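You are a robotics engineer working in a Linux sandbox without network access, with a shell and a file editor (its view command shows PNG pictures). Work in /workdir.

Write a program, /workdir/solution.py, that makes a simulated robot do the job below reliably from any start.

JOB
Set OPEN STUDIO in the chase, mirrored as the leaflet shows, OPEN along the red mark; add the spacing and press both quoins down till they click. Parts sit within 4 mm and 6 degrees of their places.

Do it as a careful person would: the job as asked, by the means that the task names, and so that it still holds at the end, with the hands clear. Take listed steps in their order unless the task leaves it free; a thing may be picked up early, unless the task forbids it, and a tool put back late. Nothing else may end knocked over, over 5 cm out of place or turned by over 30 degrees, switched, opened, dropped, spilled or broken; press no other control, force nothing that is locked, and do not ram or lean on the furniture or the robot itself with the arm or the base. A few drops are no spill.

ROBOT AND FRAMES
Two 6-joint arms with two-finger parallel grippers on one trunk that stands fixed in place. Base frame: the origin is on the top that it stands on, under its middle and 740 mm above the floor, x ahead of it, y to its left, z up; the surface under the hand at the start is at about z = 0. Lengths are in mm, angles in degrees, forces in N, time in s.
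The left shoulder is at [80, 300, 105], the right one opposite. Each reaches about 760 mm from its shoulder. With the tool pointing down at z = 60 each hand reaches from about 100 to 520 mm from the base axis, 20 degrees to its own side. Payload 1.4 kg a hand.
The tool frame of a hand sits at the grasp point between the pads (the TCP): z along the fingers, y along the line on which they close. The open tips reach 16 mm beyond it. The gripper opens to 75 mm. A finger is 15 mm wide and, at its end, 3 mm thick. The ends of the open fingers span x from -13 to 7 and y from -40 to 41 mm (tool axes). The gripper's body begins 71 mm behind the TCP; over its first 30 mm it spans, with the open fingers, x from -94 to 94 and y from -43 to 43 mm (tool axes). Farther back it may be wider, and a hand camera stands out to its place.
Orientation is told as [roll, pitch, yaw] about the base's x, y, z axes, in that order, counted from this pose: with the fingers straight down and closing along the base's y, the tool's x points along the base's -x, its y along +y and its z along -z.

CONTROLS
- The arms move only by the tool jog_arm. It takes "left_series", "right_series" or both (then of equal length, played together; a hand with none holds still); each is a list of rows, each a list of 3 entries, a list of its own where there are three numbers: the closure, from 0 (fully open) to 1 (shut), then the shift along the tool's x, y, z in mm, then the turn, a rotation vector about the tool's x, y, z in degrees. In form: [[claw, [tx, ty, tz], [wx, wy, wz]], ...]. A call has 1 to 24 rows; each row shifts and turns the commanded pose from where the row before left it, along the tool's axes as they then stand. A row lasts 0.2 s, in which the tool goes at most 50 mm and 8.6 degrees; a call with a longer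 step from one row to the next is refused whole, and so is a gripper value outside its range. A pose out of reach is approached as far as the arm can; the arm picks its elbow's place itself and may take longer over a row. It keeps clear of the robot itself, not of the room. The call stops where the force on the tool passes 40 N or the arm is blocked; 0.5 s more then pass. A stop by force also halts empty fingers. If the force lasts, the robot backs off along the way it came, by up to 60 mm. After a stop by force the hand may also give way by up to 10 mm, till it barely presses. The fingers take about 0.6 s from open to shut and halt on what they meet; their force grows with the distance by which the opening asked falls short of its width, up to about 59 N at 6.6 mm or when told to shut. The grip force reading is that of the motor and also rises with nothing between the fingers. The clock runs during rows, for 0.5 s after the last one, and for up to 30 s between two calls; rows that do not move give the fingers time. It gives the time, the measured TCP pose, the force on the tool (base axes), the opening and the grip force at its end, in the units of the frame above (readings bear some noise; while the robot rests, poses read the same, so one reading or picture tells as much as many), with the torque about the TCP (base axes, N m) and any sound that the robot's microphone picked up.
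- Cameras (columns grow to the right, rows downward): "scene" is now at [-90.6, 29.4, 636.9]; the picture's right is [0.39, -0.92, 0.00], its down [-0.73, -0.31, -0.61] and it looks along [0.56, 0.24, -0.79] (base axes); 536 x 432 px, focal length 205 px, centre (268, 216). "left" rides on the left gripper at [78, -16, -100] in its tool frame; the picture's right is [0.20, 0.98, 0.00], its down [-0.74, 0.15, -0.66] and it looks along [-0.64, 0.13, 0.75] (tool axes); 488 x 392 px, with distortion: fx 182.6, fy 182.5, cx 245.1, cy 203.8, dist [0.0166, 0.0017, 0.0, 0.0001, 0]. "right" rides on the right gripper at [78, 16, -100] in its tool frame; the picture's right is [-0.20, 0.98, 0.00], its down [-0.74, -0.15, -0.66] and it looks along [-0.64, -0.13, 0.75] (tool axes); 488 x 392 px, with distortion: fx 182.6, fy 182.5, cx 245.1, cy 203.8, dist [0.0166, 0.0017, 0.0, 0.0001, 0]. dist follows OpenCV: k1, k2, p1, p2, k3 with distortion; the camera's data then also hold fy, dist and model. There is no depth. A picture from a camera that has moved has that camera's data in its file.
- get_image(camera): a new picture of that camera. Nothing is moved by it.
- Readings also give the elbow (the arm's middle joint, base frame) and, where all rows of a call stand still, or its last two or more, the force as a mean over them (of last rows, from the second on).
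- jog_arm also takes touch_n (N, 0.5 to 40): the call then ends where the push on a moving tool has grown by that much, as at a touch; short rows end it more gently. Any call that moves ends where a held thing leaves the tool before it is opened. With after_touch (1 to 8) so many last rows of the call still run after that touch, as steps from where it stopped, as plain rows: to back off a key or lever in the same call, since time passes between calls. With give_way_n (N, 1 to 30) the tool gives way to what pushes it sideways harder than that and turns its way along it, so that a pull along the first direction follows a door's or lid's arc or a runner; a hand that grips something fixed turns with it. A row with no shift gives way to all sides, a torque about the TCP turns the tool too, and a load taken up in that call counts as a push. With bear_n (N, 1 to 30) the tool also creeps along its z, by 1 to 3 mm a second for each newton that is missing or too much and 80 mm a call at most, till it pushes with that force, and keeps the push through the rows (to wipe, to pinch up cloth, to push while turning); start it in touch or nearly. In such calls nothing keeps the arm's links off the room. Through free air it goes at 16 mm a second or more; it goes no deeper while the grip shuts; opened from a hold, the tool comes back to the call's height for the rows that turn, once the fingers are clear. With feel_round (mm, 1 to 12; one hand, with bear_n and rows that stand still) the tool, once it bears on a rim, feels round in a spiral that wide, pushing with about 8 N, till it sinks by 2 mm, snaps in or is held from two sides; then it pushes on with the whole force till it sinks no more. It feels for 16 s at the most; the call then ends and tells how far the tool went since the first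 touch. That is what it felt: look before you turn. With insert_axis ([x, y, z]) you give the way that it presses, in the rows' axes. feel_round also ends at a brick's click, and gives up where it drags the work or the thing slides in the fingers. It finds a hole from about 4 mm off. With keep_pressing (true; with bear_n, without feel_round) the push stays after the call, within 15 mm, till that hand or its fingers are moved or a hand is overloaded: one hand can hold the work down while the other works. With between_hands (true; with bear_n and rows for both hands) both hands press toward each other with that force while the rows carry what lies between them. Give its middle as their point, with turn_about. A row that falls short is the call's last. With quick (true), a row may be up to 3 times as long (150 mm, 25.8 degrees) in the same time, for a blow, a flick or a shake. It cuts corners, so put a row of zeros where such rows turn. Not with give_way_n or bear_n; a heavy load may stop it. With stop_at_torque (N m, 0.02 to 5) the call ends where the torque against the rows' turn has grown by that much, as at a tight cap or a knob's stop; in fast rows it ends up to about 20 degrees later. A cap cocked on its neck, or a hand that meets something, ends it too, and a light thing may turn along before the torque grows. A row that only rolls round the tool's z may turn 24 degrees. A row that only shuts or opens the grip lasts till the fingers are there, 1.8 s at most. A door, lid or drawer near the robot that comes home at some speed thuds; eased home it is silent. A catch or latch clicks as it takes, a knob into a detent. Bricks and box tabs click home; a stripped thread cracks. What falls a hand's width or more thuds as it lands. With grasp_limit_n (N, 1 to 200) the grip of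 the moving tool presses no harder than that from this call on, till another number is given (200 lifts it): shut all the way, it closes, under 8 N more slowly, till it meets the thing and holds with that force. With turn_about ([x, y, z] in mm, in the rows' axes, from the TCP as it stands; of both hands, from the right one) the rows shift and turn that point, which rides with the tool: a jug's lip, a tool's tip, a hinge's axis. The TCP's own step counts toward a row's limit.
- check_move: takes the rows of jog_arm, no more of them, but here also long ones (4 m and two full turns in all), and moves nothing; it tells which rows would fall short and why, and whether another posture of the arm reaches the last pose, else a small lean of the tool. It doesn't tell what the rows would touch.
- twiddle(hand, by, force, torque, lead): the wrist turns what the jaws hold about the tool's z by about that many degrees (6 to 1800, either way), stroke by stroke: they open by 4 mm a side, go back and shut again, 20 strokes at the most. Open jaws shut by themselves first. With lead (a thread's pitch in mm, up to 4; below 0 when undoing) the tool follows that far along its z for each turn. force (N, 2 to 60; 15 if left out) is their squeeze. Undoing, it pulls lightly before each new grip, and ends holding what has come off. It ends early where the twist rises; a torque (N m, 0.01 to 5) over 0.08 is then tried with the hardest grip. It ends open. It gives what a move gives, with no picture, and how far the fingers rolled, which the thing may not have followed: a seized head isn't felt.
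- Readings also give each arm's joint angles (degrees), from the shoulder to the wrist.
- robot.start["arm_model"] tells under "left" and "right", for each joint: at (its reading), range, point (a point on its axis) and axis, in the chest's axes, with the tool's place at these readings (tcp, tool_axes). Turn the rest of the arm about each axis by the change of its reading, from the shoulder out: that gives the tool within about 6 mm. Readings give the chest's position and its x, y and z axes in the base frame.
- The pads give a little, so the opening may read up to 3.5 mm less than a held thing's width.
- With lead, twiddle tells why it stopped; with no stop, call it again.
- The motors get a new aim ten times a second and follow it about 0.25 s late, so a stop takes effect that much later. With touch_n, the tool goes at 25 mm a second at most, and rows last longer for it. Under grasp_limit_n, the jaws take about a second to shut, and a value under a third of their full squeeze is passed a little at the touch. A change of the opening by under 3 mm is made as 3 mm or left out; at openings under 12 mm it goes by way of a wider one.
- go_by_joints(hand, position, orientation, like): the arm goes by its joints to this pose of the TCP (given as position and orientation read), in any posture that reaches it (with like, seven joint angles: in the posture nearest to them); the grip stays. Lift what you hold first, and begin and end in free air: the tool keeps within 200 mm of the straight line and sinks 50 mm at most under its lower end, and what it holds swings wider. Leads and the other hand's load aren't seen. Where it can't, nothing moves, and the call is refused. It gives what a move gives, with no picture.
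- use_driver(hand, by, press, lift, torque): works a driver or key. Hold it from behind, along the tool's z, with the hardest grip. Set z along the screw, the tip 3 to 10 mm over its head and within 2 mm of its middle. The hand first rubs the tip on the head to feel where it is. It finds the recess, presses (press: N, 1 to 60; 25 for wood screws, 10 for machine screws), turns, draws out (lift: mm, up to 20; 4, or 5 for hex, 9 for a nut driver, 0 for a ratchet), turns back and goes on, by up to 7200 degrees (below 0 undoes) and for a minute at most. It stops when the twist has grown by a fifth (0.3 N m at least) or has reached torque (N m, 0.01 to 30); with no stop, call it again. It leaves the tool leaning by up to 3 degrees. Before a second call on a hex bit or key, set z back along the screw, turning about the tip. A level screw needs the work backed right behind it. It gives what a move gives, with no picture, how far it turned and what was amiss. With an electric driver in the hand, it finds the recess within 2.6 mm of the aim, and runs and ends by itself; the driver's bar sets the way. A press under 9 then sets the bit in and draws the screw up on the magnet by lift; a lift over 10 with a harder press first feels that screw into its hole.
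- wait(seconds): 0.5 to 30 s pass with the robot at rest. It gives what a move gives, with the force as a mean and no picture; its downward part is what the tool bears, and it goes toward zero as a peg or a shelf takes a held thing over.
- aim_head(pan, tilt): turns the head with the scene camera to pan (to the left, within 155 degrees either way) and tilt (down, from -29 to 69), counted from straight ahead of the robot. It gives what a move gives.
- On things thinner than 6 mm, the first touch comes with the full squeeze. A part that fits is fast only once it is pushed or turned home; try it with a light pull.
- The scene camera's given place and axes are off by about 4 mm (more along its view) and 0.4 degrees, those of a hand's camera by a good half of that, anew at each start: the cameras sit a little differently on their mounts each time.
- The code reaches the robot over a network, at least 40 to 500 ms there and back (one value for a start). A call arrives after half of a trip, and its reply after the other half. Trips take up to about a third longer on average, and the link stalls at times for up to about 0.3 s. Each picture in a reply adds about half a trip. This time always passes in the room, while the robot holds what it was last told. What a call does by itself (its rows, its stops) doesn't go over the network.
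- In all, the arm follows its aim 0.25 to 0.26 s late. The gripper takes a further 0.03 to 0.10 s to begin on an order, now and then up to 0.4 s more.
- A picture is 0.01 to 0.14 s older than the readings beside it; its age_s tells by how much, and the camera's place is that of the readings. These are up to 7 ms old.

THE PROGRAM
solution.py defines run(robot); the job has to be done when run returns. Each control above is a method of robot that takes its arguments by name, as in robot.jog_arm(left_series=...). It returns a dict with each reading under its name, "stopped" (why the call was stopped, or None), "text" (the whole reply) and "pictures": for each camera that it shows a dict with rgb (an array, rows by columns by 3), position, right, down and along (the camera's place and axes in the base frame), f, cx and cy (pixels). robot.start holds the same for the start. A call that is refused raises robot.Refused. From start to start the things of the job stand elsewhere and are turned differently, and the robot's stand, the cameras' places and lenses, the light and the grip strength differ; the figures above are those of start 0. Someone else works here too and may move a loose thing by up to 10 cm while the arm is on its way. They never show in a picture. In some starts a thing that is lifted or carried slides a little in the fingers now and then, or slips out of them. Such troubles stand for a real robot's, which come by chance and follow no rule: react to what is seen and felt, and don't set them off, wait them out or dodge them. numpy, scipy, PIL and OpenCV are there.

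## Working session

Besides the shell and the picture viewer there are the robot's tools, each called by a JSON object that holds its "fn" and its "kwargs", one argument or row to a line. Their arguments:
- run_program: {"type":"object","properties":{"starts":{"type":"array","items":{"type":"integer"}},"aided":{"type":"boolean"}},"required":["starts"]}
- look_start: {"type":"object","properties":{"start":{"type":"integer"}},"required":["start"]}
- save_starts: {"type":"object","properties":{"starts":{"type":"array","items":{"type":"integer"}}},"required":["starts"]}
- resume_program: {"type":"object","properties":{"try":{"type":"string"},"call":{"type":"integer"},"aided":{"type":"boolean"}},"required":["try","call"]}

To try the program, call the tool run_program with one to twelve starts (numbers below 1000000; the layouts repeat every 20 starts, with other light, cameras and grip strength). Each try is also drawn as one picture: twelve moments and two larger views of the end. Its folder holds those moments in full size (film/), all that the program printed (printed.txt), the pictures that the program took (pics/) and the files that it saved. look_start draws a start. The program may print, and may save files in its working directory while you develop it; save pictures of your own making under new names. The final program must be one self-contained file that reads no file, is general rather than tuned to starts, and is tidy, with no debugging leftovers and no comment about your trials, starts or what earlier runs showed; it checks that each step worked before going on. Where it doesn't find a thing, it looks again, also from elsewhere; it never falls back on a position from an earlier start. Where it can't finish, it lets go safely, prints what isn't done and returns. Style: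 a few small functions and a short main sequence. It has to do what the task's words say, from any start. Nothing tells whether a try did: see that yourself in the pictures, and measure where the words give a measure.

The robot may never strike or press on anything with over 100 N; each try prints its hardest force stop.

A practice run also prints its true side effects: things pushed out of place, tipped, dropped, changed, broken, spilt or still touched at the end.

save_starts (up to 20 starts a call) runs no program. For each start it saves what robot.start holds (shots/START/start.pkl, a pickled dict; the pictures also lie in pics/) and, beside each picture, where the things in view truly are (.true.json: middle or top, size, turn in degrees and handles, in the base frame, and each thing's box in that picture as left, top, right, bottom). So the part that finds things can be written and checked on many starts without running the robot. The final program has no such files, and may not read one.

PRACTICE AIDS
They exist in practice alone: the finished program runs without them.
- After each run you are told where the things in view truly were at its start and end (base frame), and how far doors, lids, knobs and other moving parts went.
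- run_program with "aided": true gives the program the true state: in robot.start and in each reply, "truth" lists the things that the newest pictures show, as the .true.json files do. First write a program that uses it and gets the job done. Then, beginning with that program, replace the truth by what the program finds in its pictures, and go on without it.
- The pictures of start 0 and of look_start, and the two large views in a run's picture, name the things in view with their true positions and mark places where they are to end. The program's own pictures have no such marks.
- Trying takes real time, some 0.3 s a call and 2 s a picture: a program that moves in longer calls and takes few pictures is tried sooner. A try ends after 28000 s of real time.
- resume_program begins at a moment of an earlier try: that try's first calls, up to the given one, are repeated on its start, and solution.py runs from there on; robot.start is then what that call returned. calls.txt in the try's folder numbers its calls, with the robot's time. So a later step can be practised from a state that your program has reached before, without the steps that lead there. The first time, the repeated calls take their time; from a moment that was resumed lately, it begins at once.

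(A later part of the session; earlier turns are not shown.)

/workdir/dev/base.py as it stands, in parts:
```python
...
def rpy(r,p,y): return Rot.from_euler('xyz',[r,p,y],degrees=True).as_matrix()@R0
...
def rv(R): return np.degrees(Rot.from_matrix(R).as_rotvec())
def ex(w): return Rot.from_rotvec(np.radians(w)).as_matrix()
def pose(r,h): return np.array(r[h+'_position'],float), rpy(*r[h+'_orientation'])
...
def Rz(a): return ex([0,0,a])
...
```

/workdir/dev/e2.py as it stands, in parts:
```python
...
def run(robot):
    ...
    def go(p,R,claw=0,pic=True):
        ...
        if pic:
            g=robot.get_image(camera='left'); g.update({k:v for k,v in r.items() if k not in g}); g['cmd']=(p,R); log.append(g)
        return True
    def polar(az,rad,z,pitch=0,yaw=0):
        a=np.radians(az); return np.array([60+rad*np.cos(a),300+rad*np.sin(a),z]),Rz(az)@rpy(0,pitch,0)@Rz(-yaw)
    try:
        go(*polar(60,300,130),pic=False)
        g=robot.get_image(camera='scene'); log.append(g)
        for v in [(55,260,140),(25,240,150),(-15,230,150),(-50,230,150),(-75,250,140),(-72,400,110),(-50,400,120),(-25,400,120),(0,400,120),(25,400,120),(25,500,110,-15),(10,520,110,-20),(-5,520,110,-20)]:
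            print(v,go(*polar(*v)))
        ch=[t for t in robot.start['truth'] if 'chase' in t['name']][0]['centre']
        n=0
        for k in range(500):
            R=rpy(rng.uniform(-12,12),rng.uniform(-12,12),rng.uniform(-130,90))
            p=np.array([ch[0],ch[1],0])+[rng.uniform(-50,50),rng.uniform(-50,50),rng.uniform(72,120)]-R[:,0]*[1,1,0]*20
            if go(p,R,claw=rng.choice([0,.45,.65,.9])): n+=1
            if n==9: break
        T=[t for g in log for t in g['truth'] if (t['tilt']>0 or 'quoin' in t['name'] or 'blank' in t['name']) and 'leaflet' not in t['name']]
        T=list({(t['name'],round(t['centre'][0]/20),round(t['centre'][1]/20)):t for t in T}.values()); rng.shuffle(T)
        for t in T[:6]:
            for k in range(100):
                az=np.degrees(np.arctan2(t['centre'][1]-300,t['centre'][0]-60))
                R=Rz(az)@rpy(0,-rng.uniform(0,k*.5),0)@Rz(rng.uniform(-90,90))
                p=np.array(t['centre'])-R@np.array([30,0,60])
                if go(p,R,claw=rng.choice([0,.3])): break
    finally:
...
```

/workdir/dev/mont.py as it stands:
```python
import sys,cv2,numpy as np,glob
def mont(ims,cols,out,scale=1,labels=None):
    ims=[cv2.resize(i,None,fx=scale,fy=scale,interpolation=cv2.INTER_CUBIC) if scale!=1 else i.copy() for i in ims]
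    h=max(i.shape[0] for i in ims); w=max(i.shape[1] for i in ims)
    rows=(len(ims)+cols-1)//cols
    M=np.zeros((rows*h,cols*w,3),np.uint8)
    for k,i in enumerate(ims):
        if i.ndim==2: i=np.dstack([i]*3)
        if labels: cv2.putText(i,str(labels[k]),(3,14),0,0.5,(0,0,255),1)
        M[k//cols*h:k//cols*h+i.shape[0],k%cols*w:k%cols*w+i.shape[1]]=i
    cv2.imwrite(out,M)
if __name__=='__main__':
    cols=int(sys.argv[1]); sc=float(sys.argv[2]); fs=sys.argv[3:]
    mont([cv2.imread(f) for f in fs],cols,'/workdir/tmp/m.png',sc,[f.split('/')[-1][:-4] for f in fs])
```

View /workdir/tmp/m.png

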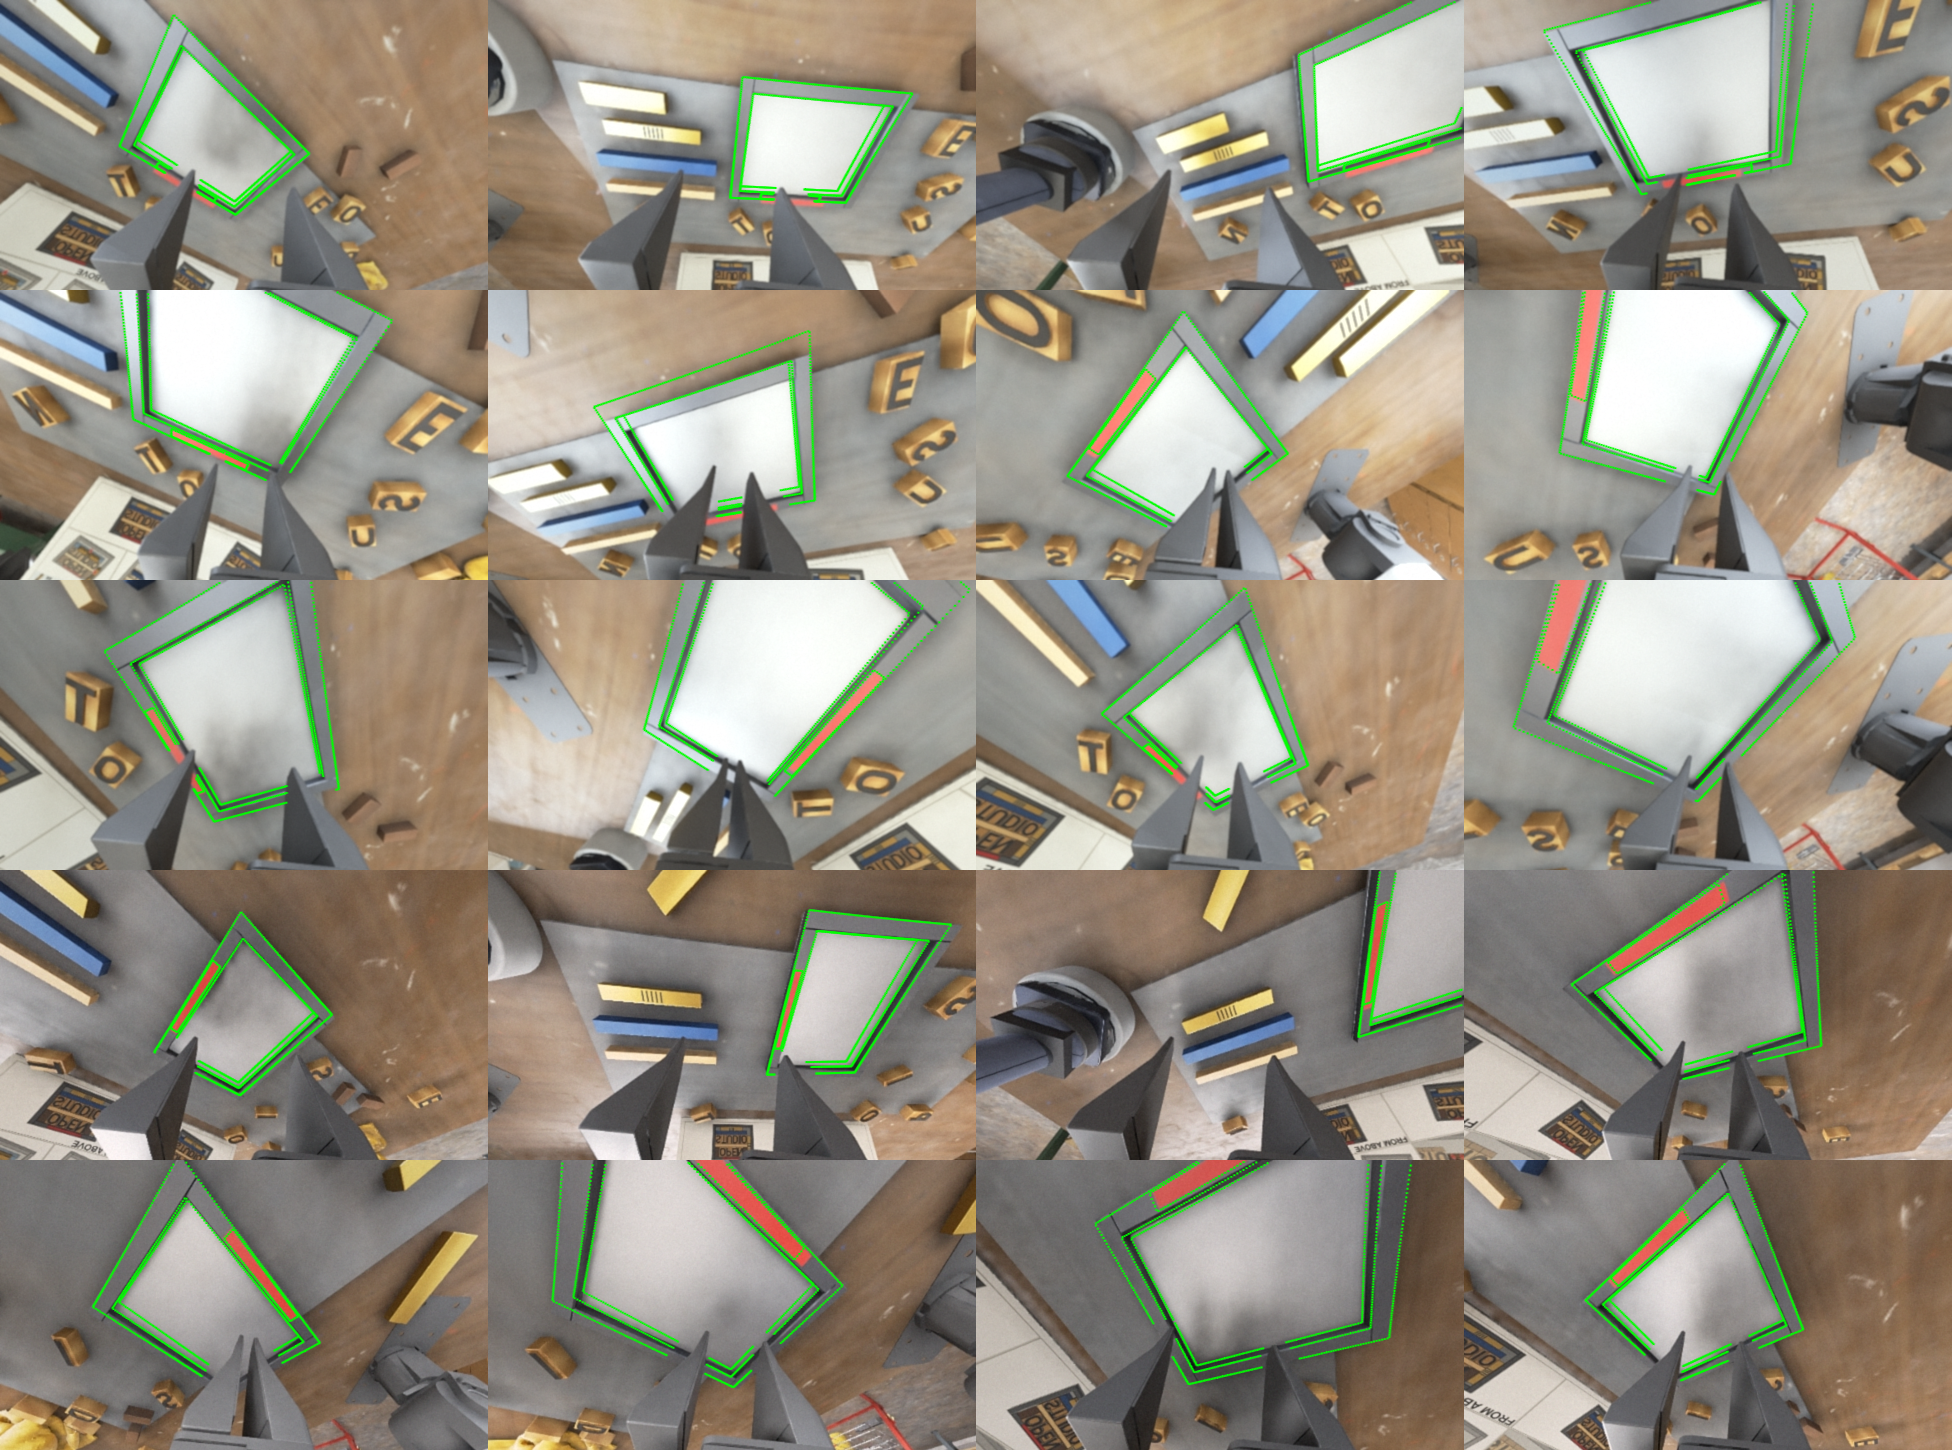

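```bash
cd /workdir; cat > dev/eng.py <<'EOF'
exec(open('/workdir/dev/base.py').read())
def frame(R=np.eye(3),p=(0,0,0)):
    T=np.eye(4); T[:3,:3]=R; T[:3,3]=p; return T
def inv(T): return frame(T[:3,:3].T,-T[:3,:3].T@T[:3,3])
def carry(T,P): return np.asarray(P,float)@T[:3,:3].T+T[:3,3]
def twist(d): return frame(ex(d[3:]),d[:3])
def untwist(T): return np.r_[T[:3,3],rv(T[:3,:3])]
def camT(c): return frame(Rot.from_matrix(np.array([c['right'],c['down'],c['along']]).T).as_matrix(),c['position'])
def tcpT(r,h='left'): p,R=pose(r,h); return frame(R,p)
FINGER=np.array([[13,-1,11],[13,3,11],[-2,-1,15],[-2,4,14],[14,-1,-60],[16,24,-67],[14,22,-55],[-50,0,-70],[-50,24,-70]],float)
class View:
    def __init__(s,c,T=None,tool=None,opening=None):
        s.c=c; s.T=camT(c) if T is None else T
        s.f=np.array([c['f'],c.get('fy',c['f'])]); s.o=np.array([c['cx'],c['cy']]); s.k=c.get('dist',[0,0])[:2]
        s.rgb=c['rgb']; s.im=cv2.GaussianBlur(c['rgb'].astype('f'),(0,0),0.5)
        s.free=np.zeros(s.im.shape[:2],np.uint8); s.free[2:-2,2:-2]=1
        if tool is not None:
            m=np.zeros_like(s.free)
            for sd in (-1,1):
                uv,_=s.project(carry(tool,(FINGER+[0,opening/2,0])*[1,sd,1]))
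                cv2.fillConvexPoly(m,cv2.convexHull(uv.round().astype(np.int32)),1)
            m[272:]=1
            s.free&=1-cv2.dilate(m,np.ones((7,7),np.uint8))
    def project(s,P):
        Q=(P-s.T[:3,3])@s.T[:3,:3]; z=Q[...,2]
        x=Q[...,:2]/np.maximum(z,1)[...,None]; r2=np.minimum((x*x).sum(-1,keepdims=True),9)
        return s.o+s.f*x*(1+s.k[0]*r2+s.k[1]*r2*r2),z
    def rays(s,uv):
        x=d=(np.asarray(uv,float)-s.o)/s.f
        for _ in range(4): r2=(x*x).sum(-1,keepdims=True); x=d/(1+s.k[0]*r2+s.k[1]*r2*r2)
        return np.concatenate([x,np.ones_like(x[...,:1])],-1)@s.T[:3,:3].T
def sample(im,uv,mode=cv2.INTER_LINEAR):
    uv=uv.astype('f'); sh=uv.shape[:-1]
    if uv.size==0: return np.zeros(sh+im.shape[2:],im.dtype)
    if len(sh)==1: uv=uv[:,None]
    o=cv2.remap(im,uv[...,0],uv[...,1],mode); return o.reshape(sh+im.shape[2:])
def outline(pts,z=None,step=2.0,closed=True):
    pts=np.asarray(pts,float); out=[]
    if pts.shape[1]==2: pts=np.c_[pts,np.full(len(pts),z)]
    for a,b in zip(pts,np.roll(pts,-1,0)[:None if closed else -1]):
        L=np.linalg.norm(b-a); n=max(1,int(round(L/step))); t=(np.arange(n)+.5)[:,None]/n
        out.append(np.c_[a+t*(b-a),np.tile((b-a)/L,(n,1))])
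    return np.vstack(out)
def rect(x0,x1,y0,y1): return [(x0,y0),(x1,y0),(x1,y1),(x0,y1)]
PAINT={'floor':[(215,215,215)]*2,'steel':[(115,115,120),(60,60,65)],'board':[(135,135,135),(80,80,80)],'table':[(160,120,88)]*2,
 'wood':[(215,165,90),(170,118,55)],'ink':[(70,65,60)]*2,'blank':[(130,92,72),(90,62,45)],'reglet':[(235,200,145),(190,145,85)],
 'blue':[(80,115,180),(45,70,120)],'brass':[(230,195,95),(150,115,35)],'red':[(225,75,70)]*2}
class Shape:
    def __init__(s,boxes,edges,marks=(),level=0,ink='ink'):
        s.boxes=[(np.array(lo,float),np.array(hi,float),m) for lo,hi,m in boxes]; s.marks=marks; s.level=level; s.ink=ink
        s.edges=np.vstack([edges]+[outline(m,level) for m in marks])
        s.lo=np.min([b[0] for b in s.boxes],0); s.hi=np.max([b[1] for b in s.boxes],0)
        s.radius=np.linalg.norm(np.maximum(-s.lo,s.hi))+2
        if marks:
            s.mask=np.zeros(((s.hi-s.lo)[[1,0]]*8).astype(int)+3,np.uint8)
            cv2.fillPoly(s.mask,[((np.array(m)-s.lo[:2])*8+1).round().astype(np.int32) for m in marks],1)
def block(size,paint,marks=(),relief=0):
    hi=np.array(size)/2; lo=-hi; top=hi[2]; hi=hi-[0,0,relief]; r=rect(lo[0],hi[0],lo[1],hi[1])
    E=[outline(r,lo[2]),outline(r,hi[2])]+[outline([(x,y,lo[2]),(x,y,hi[2])],closed=False) for x,y in r]
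    s=Shape([(lo,hi,paint)],np.vstack(E),marks,top); s.size=np.array(size,float); return s
def chase_model(ix=85,iy=66,fl=2,rx=50,r0=69,r1=79,ox=99,oy=80,top=16):
    E=np.vstack([outline(rect(-ix,ix,-iy,iy),fl),outline(rect(-ix,ix,-iy,iy),top),outline(rect(-ox,ox,-oy,oy),top)])
    B=[((-ox,-oy,0),(ox,oy,fl),'floor'),((-ox,-oy,0),(-ix,oy,top),'steel'),((ix,-oy,0),(ox,oy,top),'steel'),((-ox,-oy,0),(ox,-iy,top),'steel'),((-ox,iy,0),(ox,oy,top),'steel')]
    B[0]=((-ix,-iy,0),(ix,iy,fl),'floor')
    return Shape(B,E,[rect(-rx,rx,r0,r1)],top+.3,'red')
def cast(eye,D,scene):
    """Depth, colour and face number seen along the rays D."""
    depth=np.full(len(D),1e9,'f'); colour=np.zeros((len(D),3),'f'); face=np.full(len(D),-1); n=0
    U=D/np.linalg.norm(D,axis=1,keepdims=True)
    for shape,T in scene:
        c=T[:3,3]-eye; n+=100
        near=np.flatnonzero(U@c>np.sqrt(c@c-shape.radius**2)) if c@c>shape.radius**2 else np.arange(len(D))
        if not len(near): continue
        a=-c@T[:3,:3]; d=(T[:3,:3].T@D[near].T).astype('f'); d[d==0]=1e-9
        for j,(lo,hi,paint) in enumerate(shape.boxes):
            t0,t1=(lo-a).astype('f')[:,None]/d,(hi-a).astype('f')[:,None]/d
            tn=np.minimum(t0,t1); t=tn.max(0)
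            hit=(t<np.maximum(t0,t1).min(0))&(t>0)&(t<depth[near])
            ax=tn[:,hit].argmax(0); i=near[hit]
            top,side=np.array(PAINT[paint],'f')
            depth[i]=t[hit]; colour[i]=(side+np.abs(T[2,:3,None])*(top-side))[ax]; face[i]=n+3*j+ax
        if shape.marks:
            t=(shape.level-a[2])/d[2]; xy=((a[:2,None]+t*d[:2]).T-shape.lo[:2])*8+1.5
            xy=np.clip(xy,0,np.array(shape.mask.shape[::-1])-1).astype(int)
            hit=(shape.mask[xy[:,1],xy[:,0]]>0)&(t>0)&(t<depth[near]+.01)&(a[2]>shape.level); i=near[hit]
            depth[i]=t[hit]; colour[i]=PAINT[shape.ink][0]; face[i]=n+99
    return depth,colour,face
STEP=.5; HALF=5
def profiles(v,shape,T,scene,every=1):
    """Visible edge points of a shape and the colour steps expected across them."""
    E=shape.edges[::every]; P=carry(T,E[:,:3]); uv,z=v.project(P); eye=v.T[:3,3]; scene=[(shape,T)]+list(scene)
    ok=(z>20)&(sample(v.free,uv,cv2.INTER_NEAREST)>0)
    D=P[ok]-eye; L=np.linalg.norm(D,axis=1)
    ok[ok]=cast(eye,D/L[:,None],scene)[0]>L-1.0
    E=E[ok]
    uv,n,px,_=geometry(v,E,T)
    offs=(np.arange(-HALF-4,HALF+4)+.5)*STEP
    _,col,face=cast(eye,v.rays(uv[:,None]+n[:,None]*offs[:,None]).reshape(-1,3),scene)
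    return E,col.reshape(len(E),len(offs),3),face.reshape(len(E),len(offs))
def geometry(v,E,T):
    P=carry(T,E[:,:3]); uv,_=v.project(P)
    M=(v.project(P[:,None]+.1*T[:3,:3].T)[0]-uv[:,None])*10
    t=np.einsum('nk,nkj->nj',E[:,3:6],M); px=np.linalg.norm(t,axis=1)+1e-9
    n=np.c_[t[:,1],-t[:,0]]/px[:,None]; G=np.einsum('nkj,nj->nk',M,n)
    return uv,n,px,np.c_[G,np.radians(np.cross(E[:,:3],G))]
from scipy.ndimage import gaussian_filter1d
from numpy.lib.stride_tricks import sliding_window_view
def steps(col):
    col=gaussian_filter1d(col,.95/STEP,axis=1,mode='nearest')[:,3:-3]
    return np.diff(col,axis=1)/(col.mean((1,2),keepdims=True)+20)/STEP
WIN=np.exp(-.5*(np.arange(-HALF,HALF+1)/3.5)**2).astype('f')
NOISE=.012
def likeness(v,uv,n,A,reach):
    """How well the picture matches the expected steps at each shift across the edge."""
    k=int(round(reach/STEP)); offs=(np.arange(-HALF-1-k,HALF+1+k)+.5)*STEP
    pts=uv[:,None]+n[:,None]*offs[:,None]; col=sample(v.im,pts)
    mean=sliding_window_view(col.mean(2),2*HALF+2,axis=1).mean(-1)+20
    B=np.diff(col,axis=1)/STEP
    ab=np.einsum('ndct,ntc->nd',sliding_window_view(B,2*HALF+1,axis=1),A*WIN[:,None])/mean
    bb=sliding_window_view((B*B).sum(2),2*HALF+1,axis=1)@WIN/mean**2
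    aa=((A*A).sum(2)@WIN)[:,None]
    ok=sample(v.free,pts[:,HALF:-HALF-1],cv2.INTER_NEAREST)>0
    return 2*ab/(aa+bb+NOISE)*ok,np.arange(-k,k+1)*STEP,aa[:,0]/(aa[:,0]+NOISE)
def fit(views,shape,T,scene=(),sigma=(10,10,10,6,6,6),scales=(4,4,3,2,2,1.5,1,1,1),T0=None,redraw=3):
    T0=T if T0 is None else T0; W=np.diag(1/np.square(np.array(sigma,float)))
    for it,sc in enumerate(scales):
        if it%redraw==0:
            prof=[profiles(v,shape,T,scene) for v in views]; prof=[(E,steps(c)) for E,c,f in prof]
        H=np.zeros((6,6)); b=np.zeros(6); res=[]; good=total=0
        for v,(E,A) in zip(views,prof):
            if len(E)<3: continue
            uv,n,px,J=geometry(v,E,T)
            S,offs,clear=likeness(v,uv,n,A,2.5*sc)
            w=np.maximum(S,0)**6*np.exp(-.5*(offs/sc)**2)+1e-9
            d=(w*offs).sum(1)/w.sum(1); st=np.maximum((w*S).sum(1)/w.sum(1),0)
            wt=st**2/(1+(d/(.6*sc))**2)*np.minimum(px,1)
            H+=J.T@(J*wt[:,None]); b+=J.T@(wt*d)*1.2; res.append((E,d,st,wt,uv,n))
            good+=(S[:,len(offs)//2]*np.minimum(px,1)).sum(); total+=(clear*np.minimum(px,1)).sum()
        k=1/(sc*sc)
        T=T@twist(np.linalg.solve(H*k+W,b*k-W@untwist(inv(T0)@T)))
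    return T,H,res,good/(total+3)
def draw(v,shape,T,scene=(),z=2,im=None,col=(0,255,0)):
    if im is None: im=cv2.resize(v.rgb[:,:,::-1],None,fx=z,fy=z,interpolation=cv2.INTER_CUBIC)
    E,_,_=profiles(v,shape,T,scene)
    for p in v.project(carry(T,E[:,:3]))[0]: cv2.circle(im,tuple((((p+.5)*z-.5)*16).round().astype(int).tolist()),6,col,-1,cv2.LINE_AA,4)
    return im
def render(v,scene):
    h,w=v.free.shape; uv=np.stack(np.meshgrid(np.arange(w),np.arange(h)),-1).reshape(-1,2)
    return cast(v.T[:3,3],v.rays(uv),scene)[1].reshape(h,w,3).astype(np.uint8)
def coarse(v,shape,T,scene,rng=30):
    E,c,f=profiles(v,shape,T,scene,2); uv,n,px,J=geometry(v,E,T)
    S,offs,_=likeness(v,uv,n,steps(c),rng); S=cv2.dilate(np.maximum(S,0).astype('f')**2,np.ones((1,9)))
    c=v.T; G=[]; P=carry(T,E[:,:3])
    for k in range(3):
        v.T=c@twist(np.r_[0,0,0,np.eye(3)[k]*.1]); G.append(((v.project(P)[0]-uv)*n).sum(1)*10)
    v.T=c; G=np.array(G)
    g=np.stack(np.meshgrid(*[np.arange(-7,7.1,.7)]*3),-1).reshape(-1,3)
    sc=S[np.arange(len(S))[None],np.clip(((g@G-offs[0])/STEP).round().astype(int),0,len(offs)-1)].sum(1)
    return c@inv(twist(np.r_[0,0,0,g[sc.argmax()]]))@inv(c)@T
BOARD=block((650,265,9),'board'); TABLE=block((3000,3000,10),'table'); TABLE.edges=None
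BT=frame(Rz(-135),(361,177,4.5)); ROOM=[(BOARD,BT),(TABLE,frame(p=(0,0,-5)))]
EOF
cat > tmp/c1.py <<'EOF'
exec(open('dev/eng.py').read())
import sys; sys.path.insert(0,'dev')
from mont import *
np.set_printoptions(precision=2,suppress=True,linewidth=150)
CH=chase_model(); ims=[]; out={}
for s in (0,2,3,6):
    log=pickle.load(open(f'runs/006_start{s}/log.pkl','rb'))
    if s==0: print({t['name']:t for r in log for t in r['truth'] if t['name'] in('type board','type forme leaflet') or 'rag' in t['name'] or 'cloth' in t['name']})
    t=[t for t in log[0]['truth'] if 'chase' in t['name']][0]; T0=frame(Rz(t['yaw']),t['centre'][:2]+[9])
    out[s]=[]
    for r in log[4:16]:
        v=View(r['pictures']['left'],tool=tcpT(r),opening=r['left_gripper_width'])
        if len(profiles(v,CH,T0,ROOM)[0])<250: continue
        T=coarse(v,CH,T0,ROOM); T,H,res,sco=fit([v],CH,T,ROOM,scales=(5,5,5,4,4,4,3,3,2,2,2,1.5,1.5,1,1,1,1))
        idx,d,st,wt,uv,n=res[0]
        err=inv(tcpT(r))@T0@inv(T)@tcpT(r)
        if s in (0,2): print(s,untwist(err),np.sqrt((wt*d*d).sum()/wt.sum()).round(2),int(wt.sum()),round(sco,2))
        out[s].append((r,T,H,T0,sco))
        if s in (0,3): ims.append(draw(v,CH,T,ROOM,z=1))
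pickle.dump(out,open('tmp/c1.pkl','wb'))
mont([i[:290] for i in ims[:12]],4,'tmp/m.png')
EOF
export OMP_NUM_THREADS=1; time python3 tmp/c1.py
```

```text
{}
0 [ 1.2   6.62 -2.7   0.19  5.7   0.7 ] 0.36 174 0.44
0 [-0.82 14.15  3.7  -2.01  8.61 -0.61] 0.41 150 0.46
0 [ 1.31  6.08  0.36 -1.36 10.15 -0.87] 0.25 154 0.57
0 [ 7.9   6.6  -0.15  3.32  5.18  0.69] 0.26 224 0.42
0 [ 8.85 -6.35 -0.54 -1.36  2.08 -1.03] 0.34 182 0.51
0 [12.72  6.86  1.28  3.5   2.68  1.06] 0.32 184 0.48
0 [-3.29  0.79 -0.4  -5.07 -0.13  0.19] 0.34 249 0.53
0 [-1.    0.43 -5.33 -3.07  5.99  1.48] 0.42 124 0.42
0 [ 0.64  3.36 -3.13 -3.4   4.45 -0.21] 0.34 224 0.63
0 [20.28  3.26  1.53  6.56  2.31  0.8 ] 0.31 216 0.59
0 [-0.78  5.51 -3.25 -4.57  4.82  0.92] 0.35 157 0.48
0 [ 2.5   1.41 -0.93 -3.48  2.68  0.92] 0.43 172 0.55
2 [-2.64  0.93  3.98  0.34 -3.68 -2.42] 0.26 258 0.66
2 [-5.7  -7.97  1.7  -0.01 -2.98 -2.44] 0.31 286 0.79
2 [-23.44 -15.11   6.92  -1.69   0.89  -4.66] 0.21 211 0.83
2 [-6.73 -0.11  4.31  0.43 -1.47 -1.98] 0.42 228 0.51
2 [-7.67 -2.22  0.41 -3.58 -1.73 -1.86] 0.34 233 0.67
2 [-6.1   0.89  4.73  3.46  0.14 -2.37] 0.5 197 0.58
2 [-3.12  2.98 -0.59  3.66  0.54 -2.47] 0.48 180 0.5
2 [ 0.25  0.74  2.33  3.28 -4.75 -2.54] 0.42 225 0.57
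2 [-1.63 -0.17  6.79  1.23 -3.88 -1.62] 0.32 343 0.63
2 [-4.83 -1.52  1.49  0.77 -2.04 -2.95] 0.38 271 0.63
2 [-5.97 -1.35  5.29  0.27 -2.   -2.03] 0.42 211 0.62
2 [-0.49  0.03  3.4   2.19 -3.92 -2.07] 0.43 236 0.66
real	0m5.772s
user	0m5.532s
sys	0m0.172s
```

View /workdir/tmp/m.png

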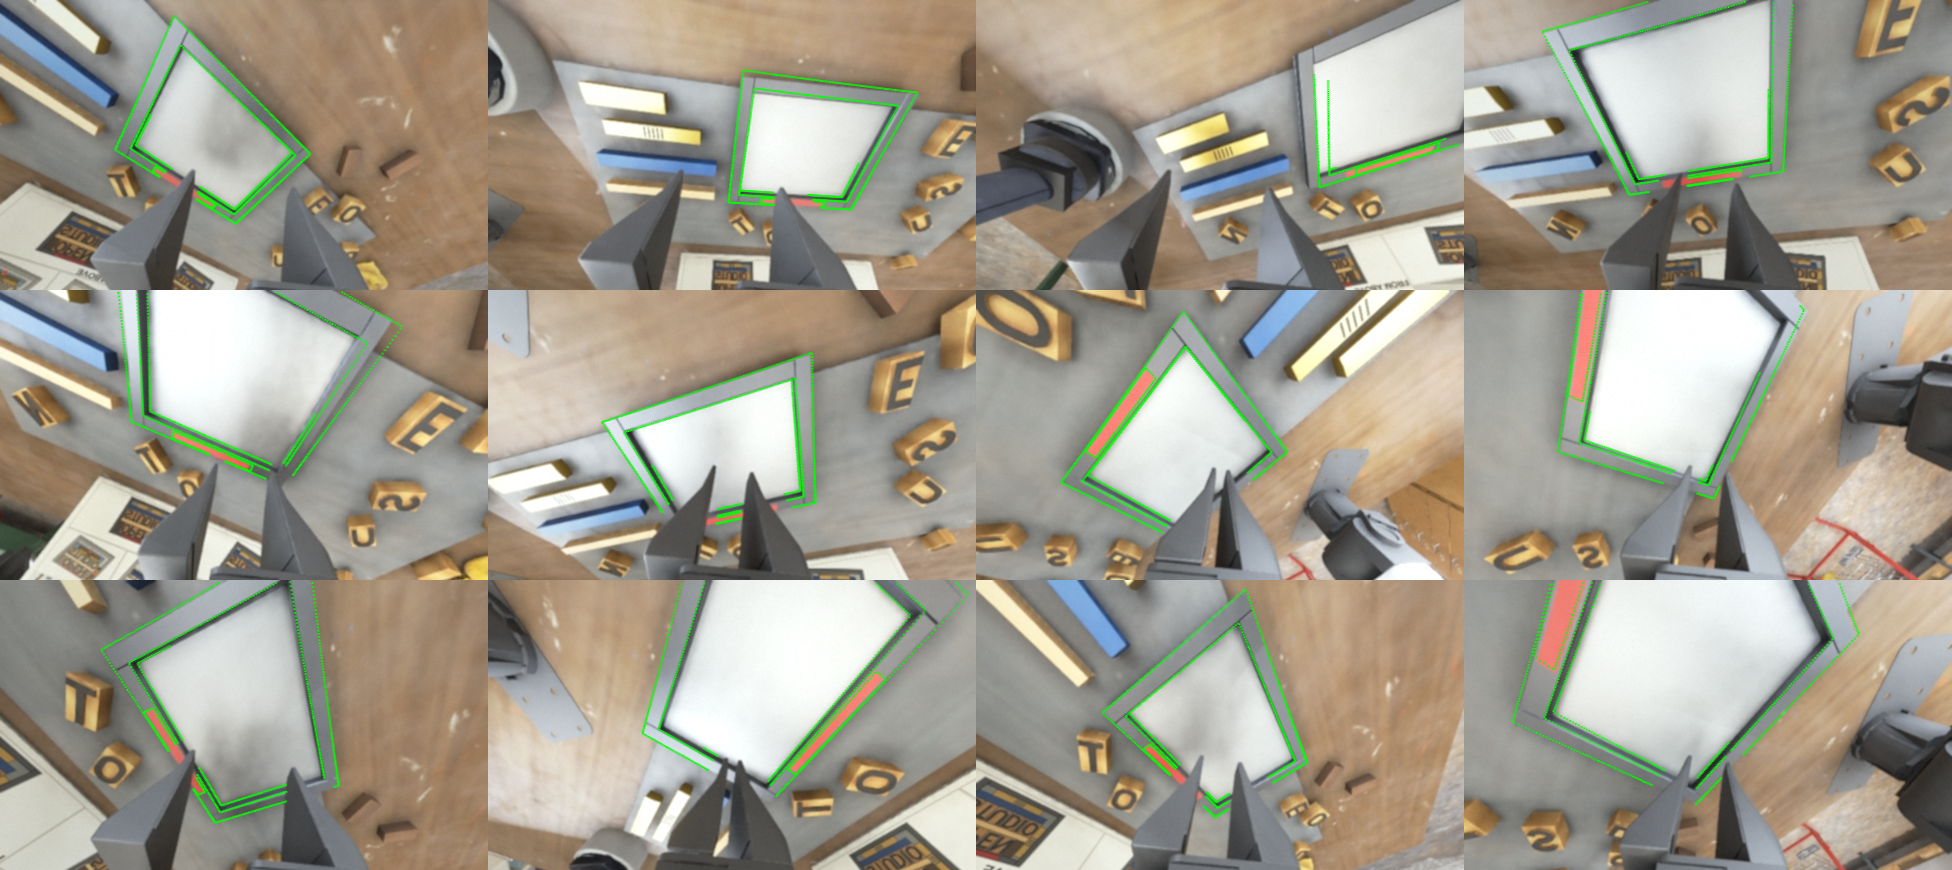

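```bash
cd /workdir; python3 - <<'EOF'
import sys; sys.path.insert(0,'dev')
from mont import *; from cam import *
log=pickle.load(open(f'runs/006_start0/log.pkl','rb'))
a=log[10]['pictures']['left']['rgb'][:,:,::-1]
b=log[9]['pictures']['left']['rgb'][:,:,::-1]
log=pickle.load(open(f'runs/005_start12/log.pkl','rb'))
C=[r['pictures']['left']['rgb'][:,:,::-1] for r in log if r.get('pictures')]
mont([a[10:250,70:330],b[40:280,90:350],C[17][90:330,228:488],C[15][0:240,40:300]],2,'tmp/m.png',3.5)
EOF
```

```text
(no output)
```

View /workdir/tmp/m.png

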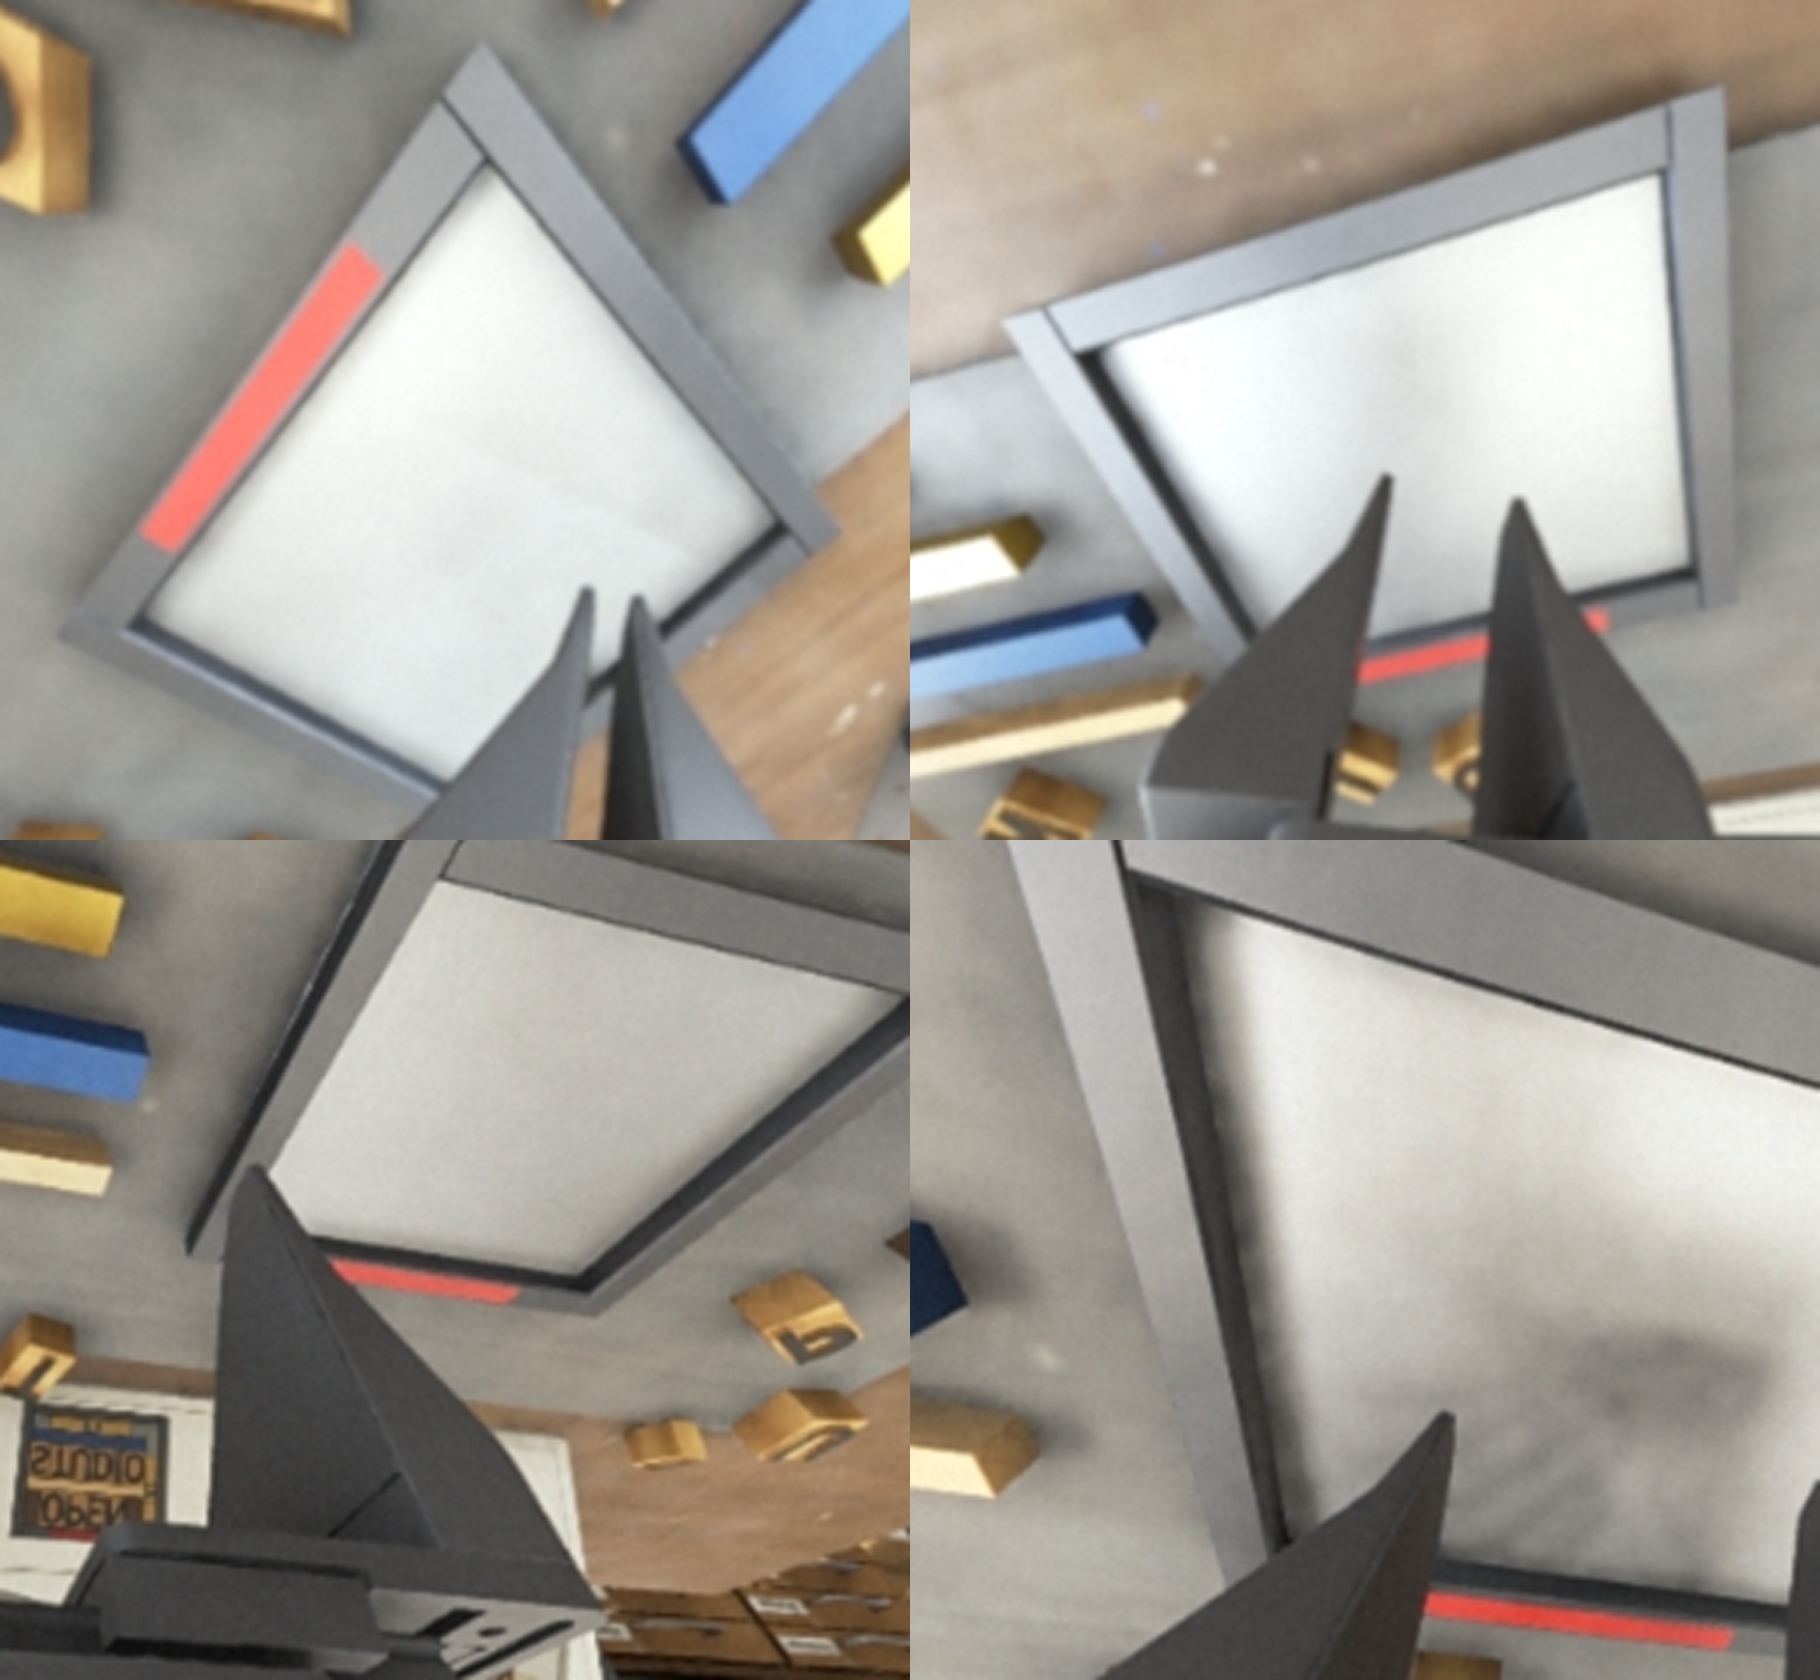

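```bash
cd /workdir; python3 - <<'EOF'
s=open('dev/e2.py').read()
s=s.replace("[(55,260,140),(25,240,150),(-15,230,150),(-50,230,150),(-75,250,140),(-72,400,110),(-50,400,120),(-25,400,120),(0,400,120),(25,400,120),(25,500,110,-15),(10,520,110,-20),(-5,520,110,-20)]",
"[(40,260,140),(0,230,150),(-40,230,150),(-75,230,140),(-72,360,120),(-45,360,120),(-20,360,120),(5,360,120),(30,360,120),(25,500,110,-18),(10,540,100,-25),(-4,540,100,-25)]")
s=s.replace("print(v,go(*polar(*v)))","go(*polar(*v)) or print(v)").replace("if n==9: break","if n==5: break").replace("T[:6]","T[:7]")
s=s.replace("        T=[t for g in log","""        for t in [t for t in robot.start['truth'] if t['tilt']==0 and 'letter' in t['name'] and np.hypot(t['centre'][0]-60,t['centre'][1]-300)<440][:3]:
            for k in range(100):
                az=np.degrees(np.arctan2(t['centre'][1]-300,t['centre'][0]-60))
                R=Rz(az)@rpy(0,-rng.uniform(0,k*.2),0)@Rz(rng.uniform(-90,90))
                if go(np.array(t['centre'])-R@np.array([55,-10,52]),R): break
        T=[t for g in log""")
open('dev/e2.py','w').write(s)
EOF
cat dev/base.py dev/e2.py > solution.py
```

```text
(no output)
```

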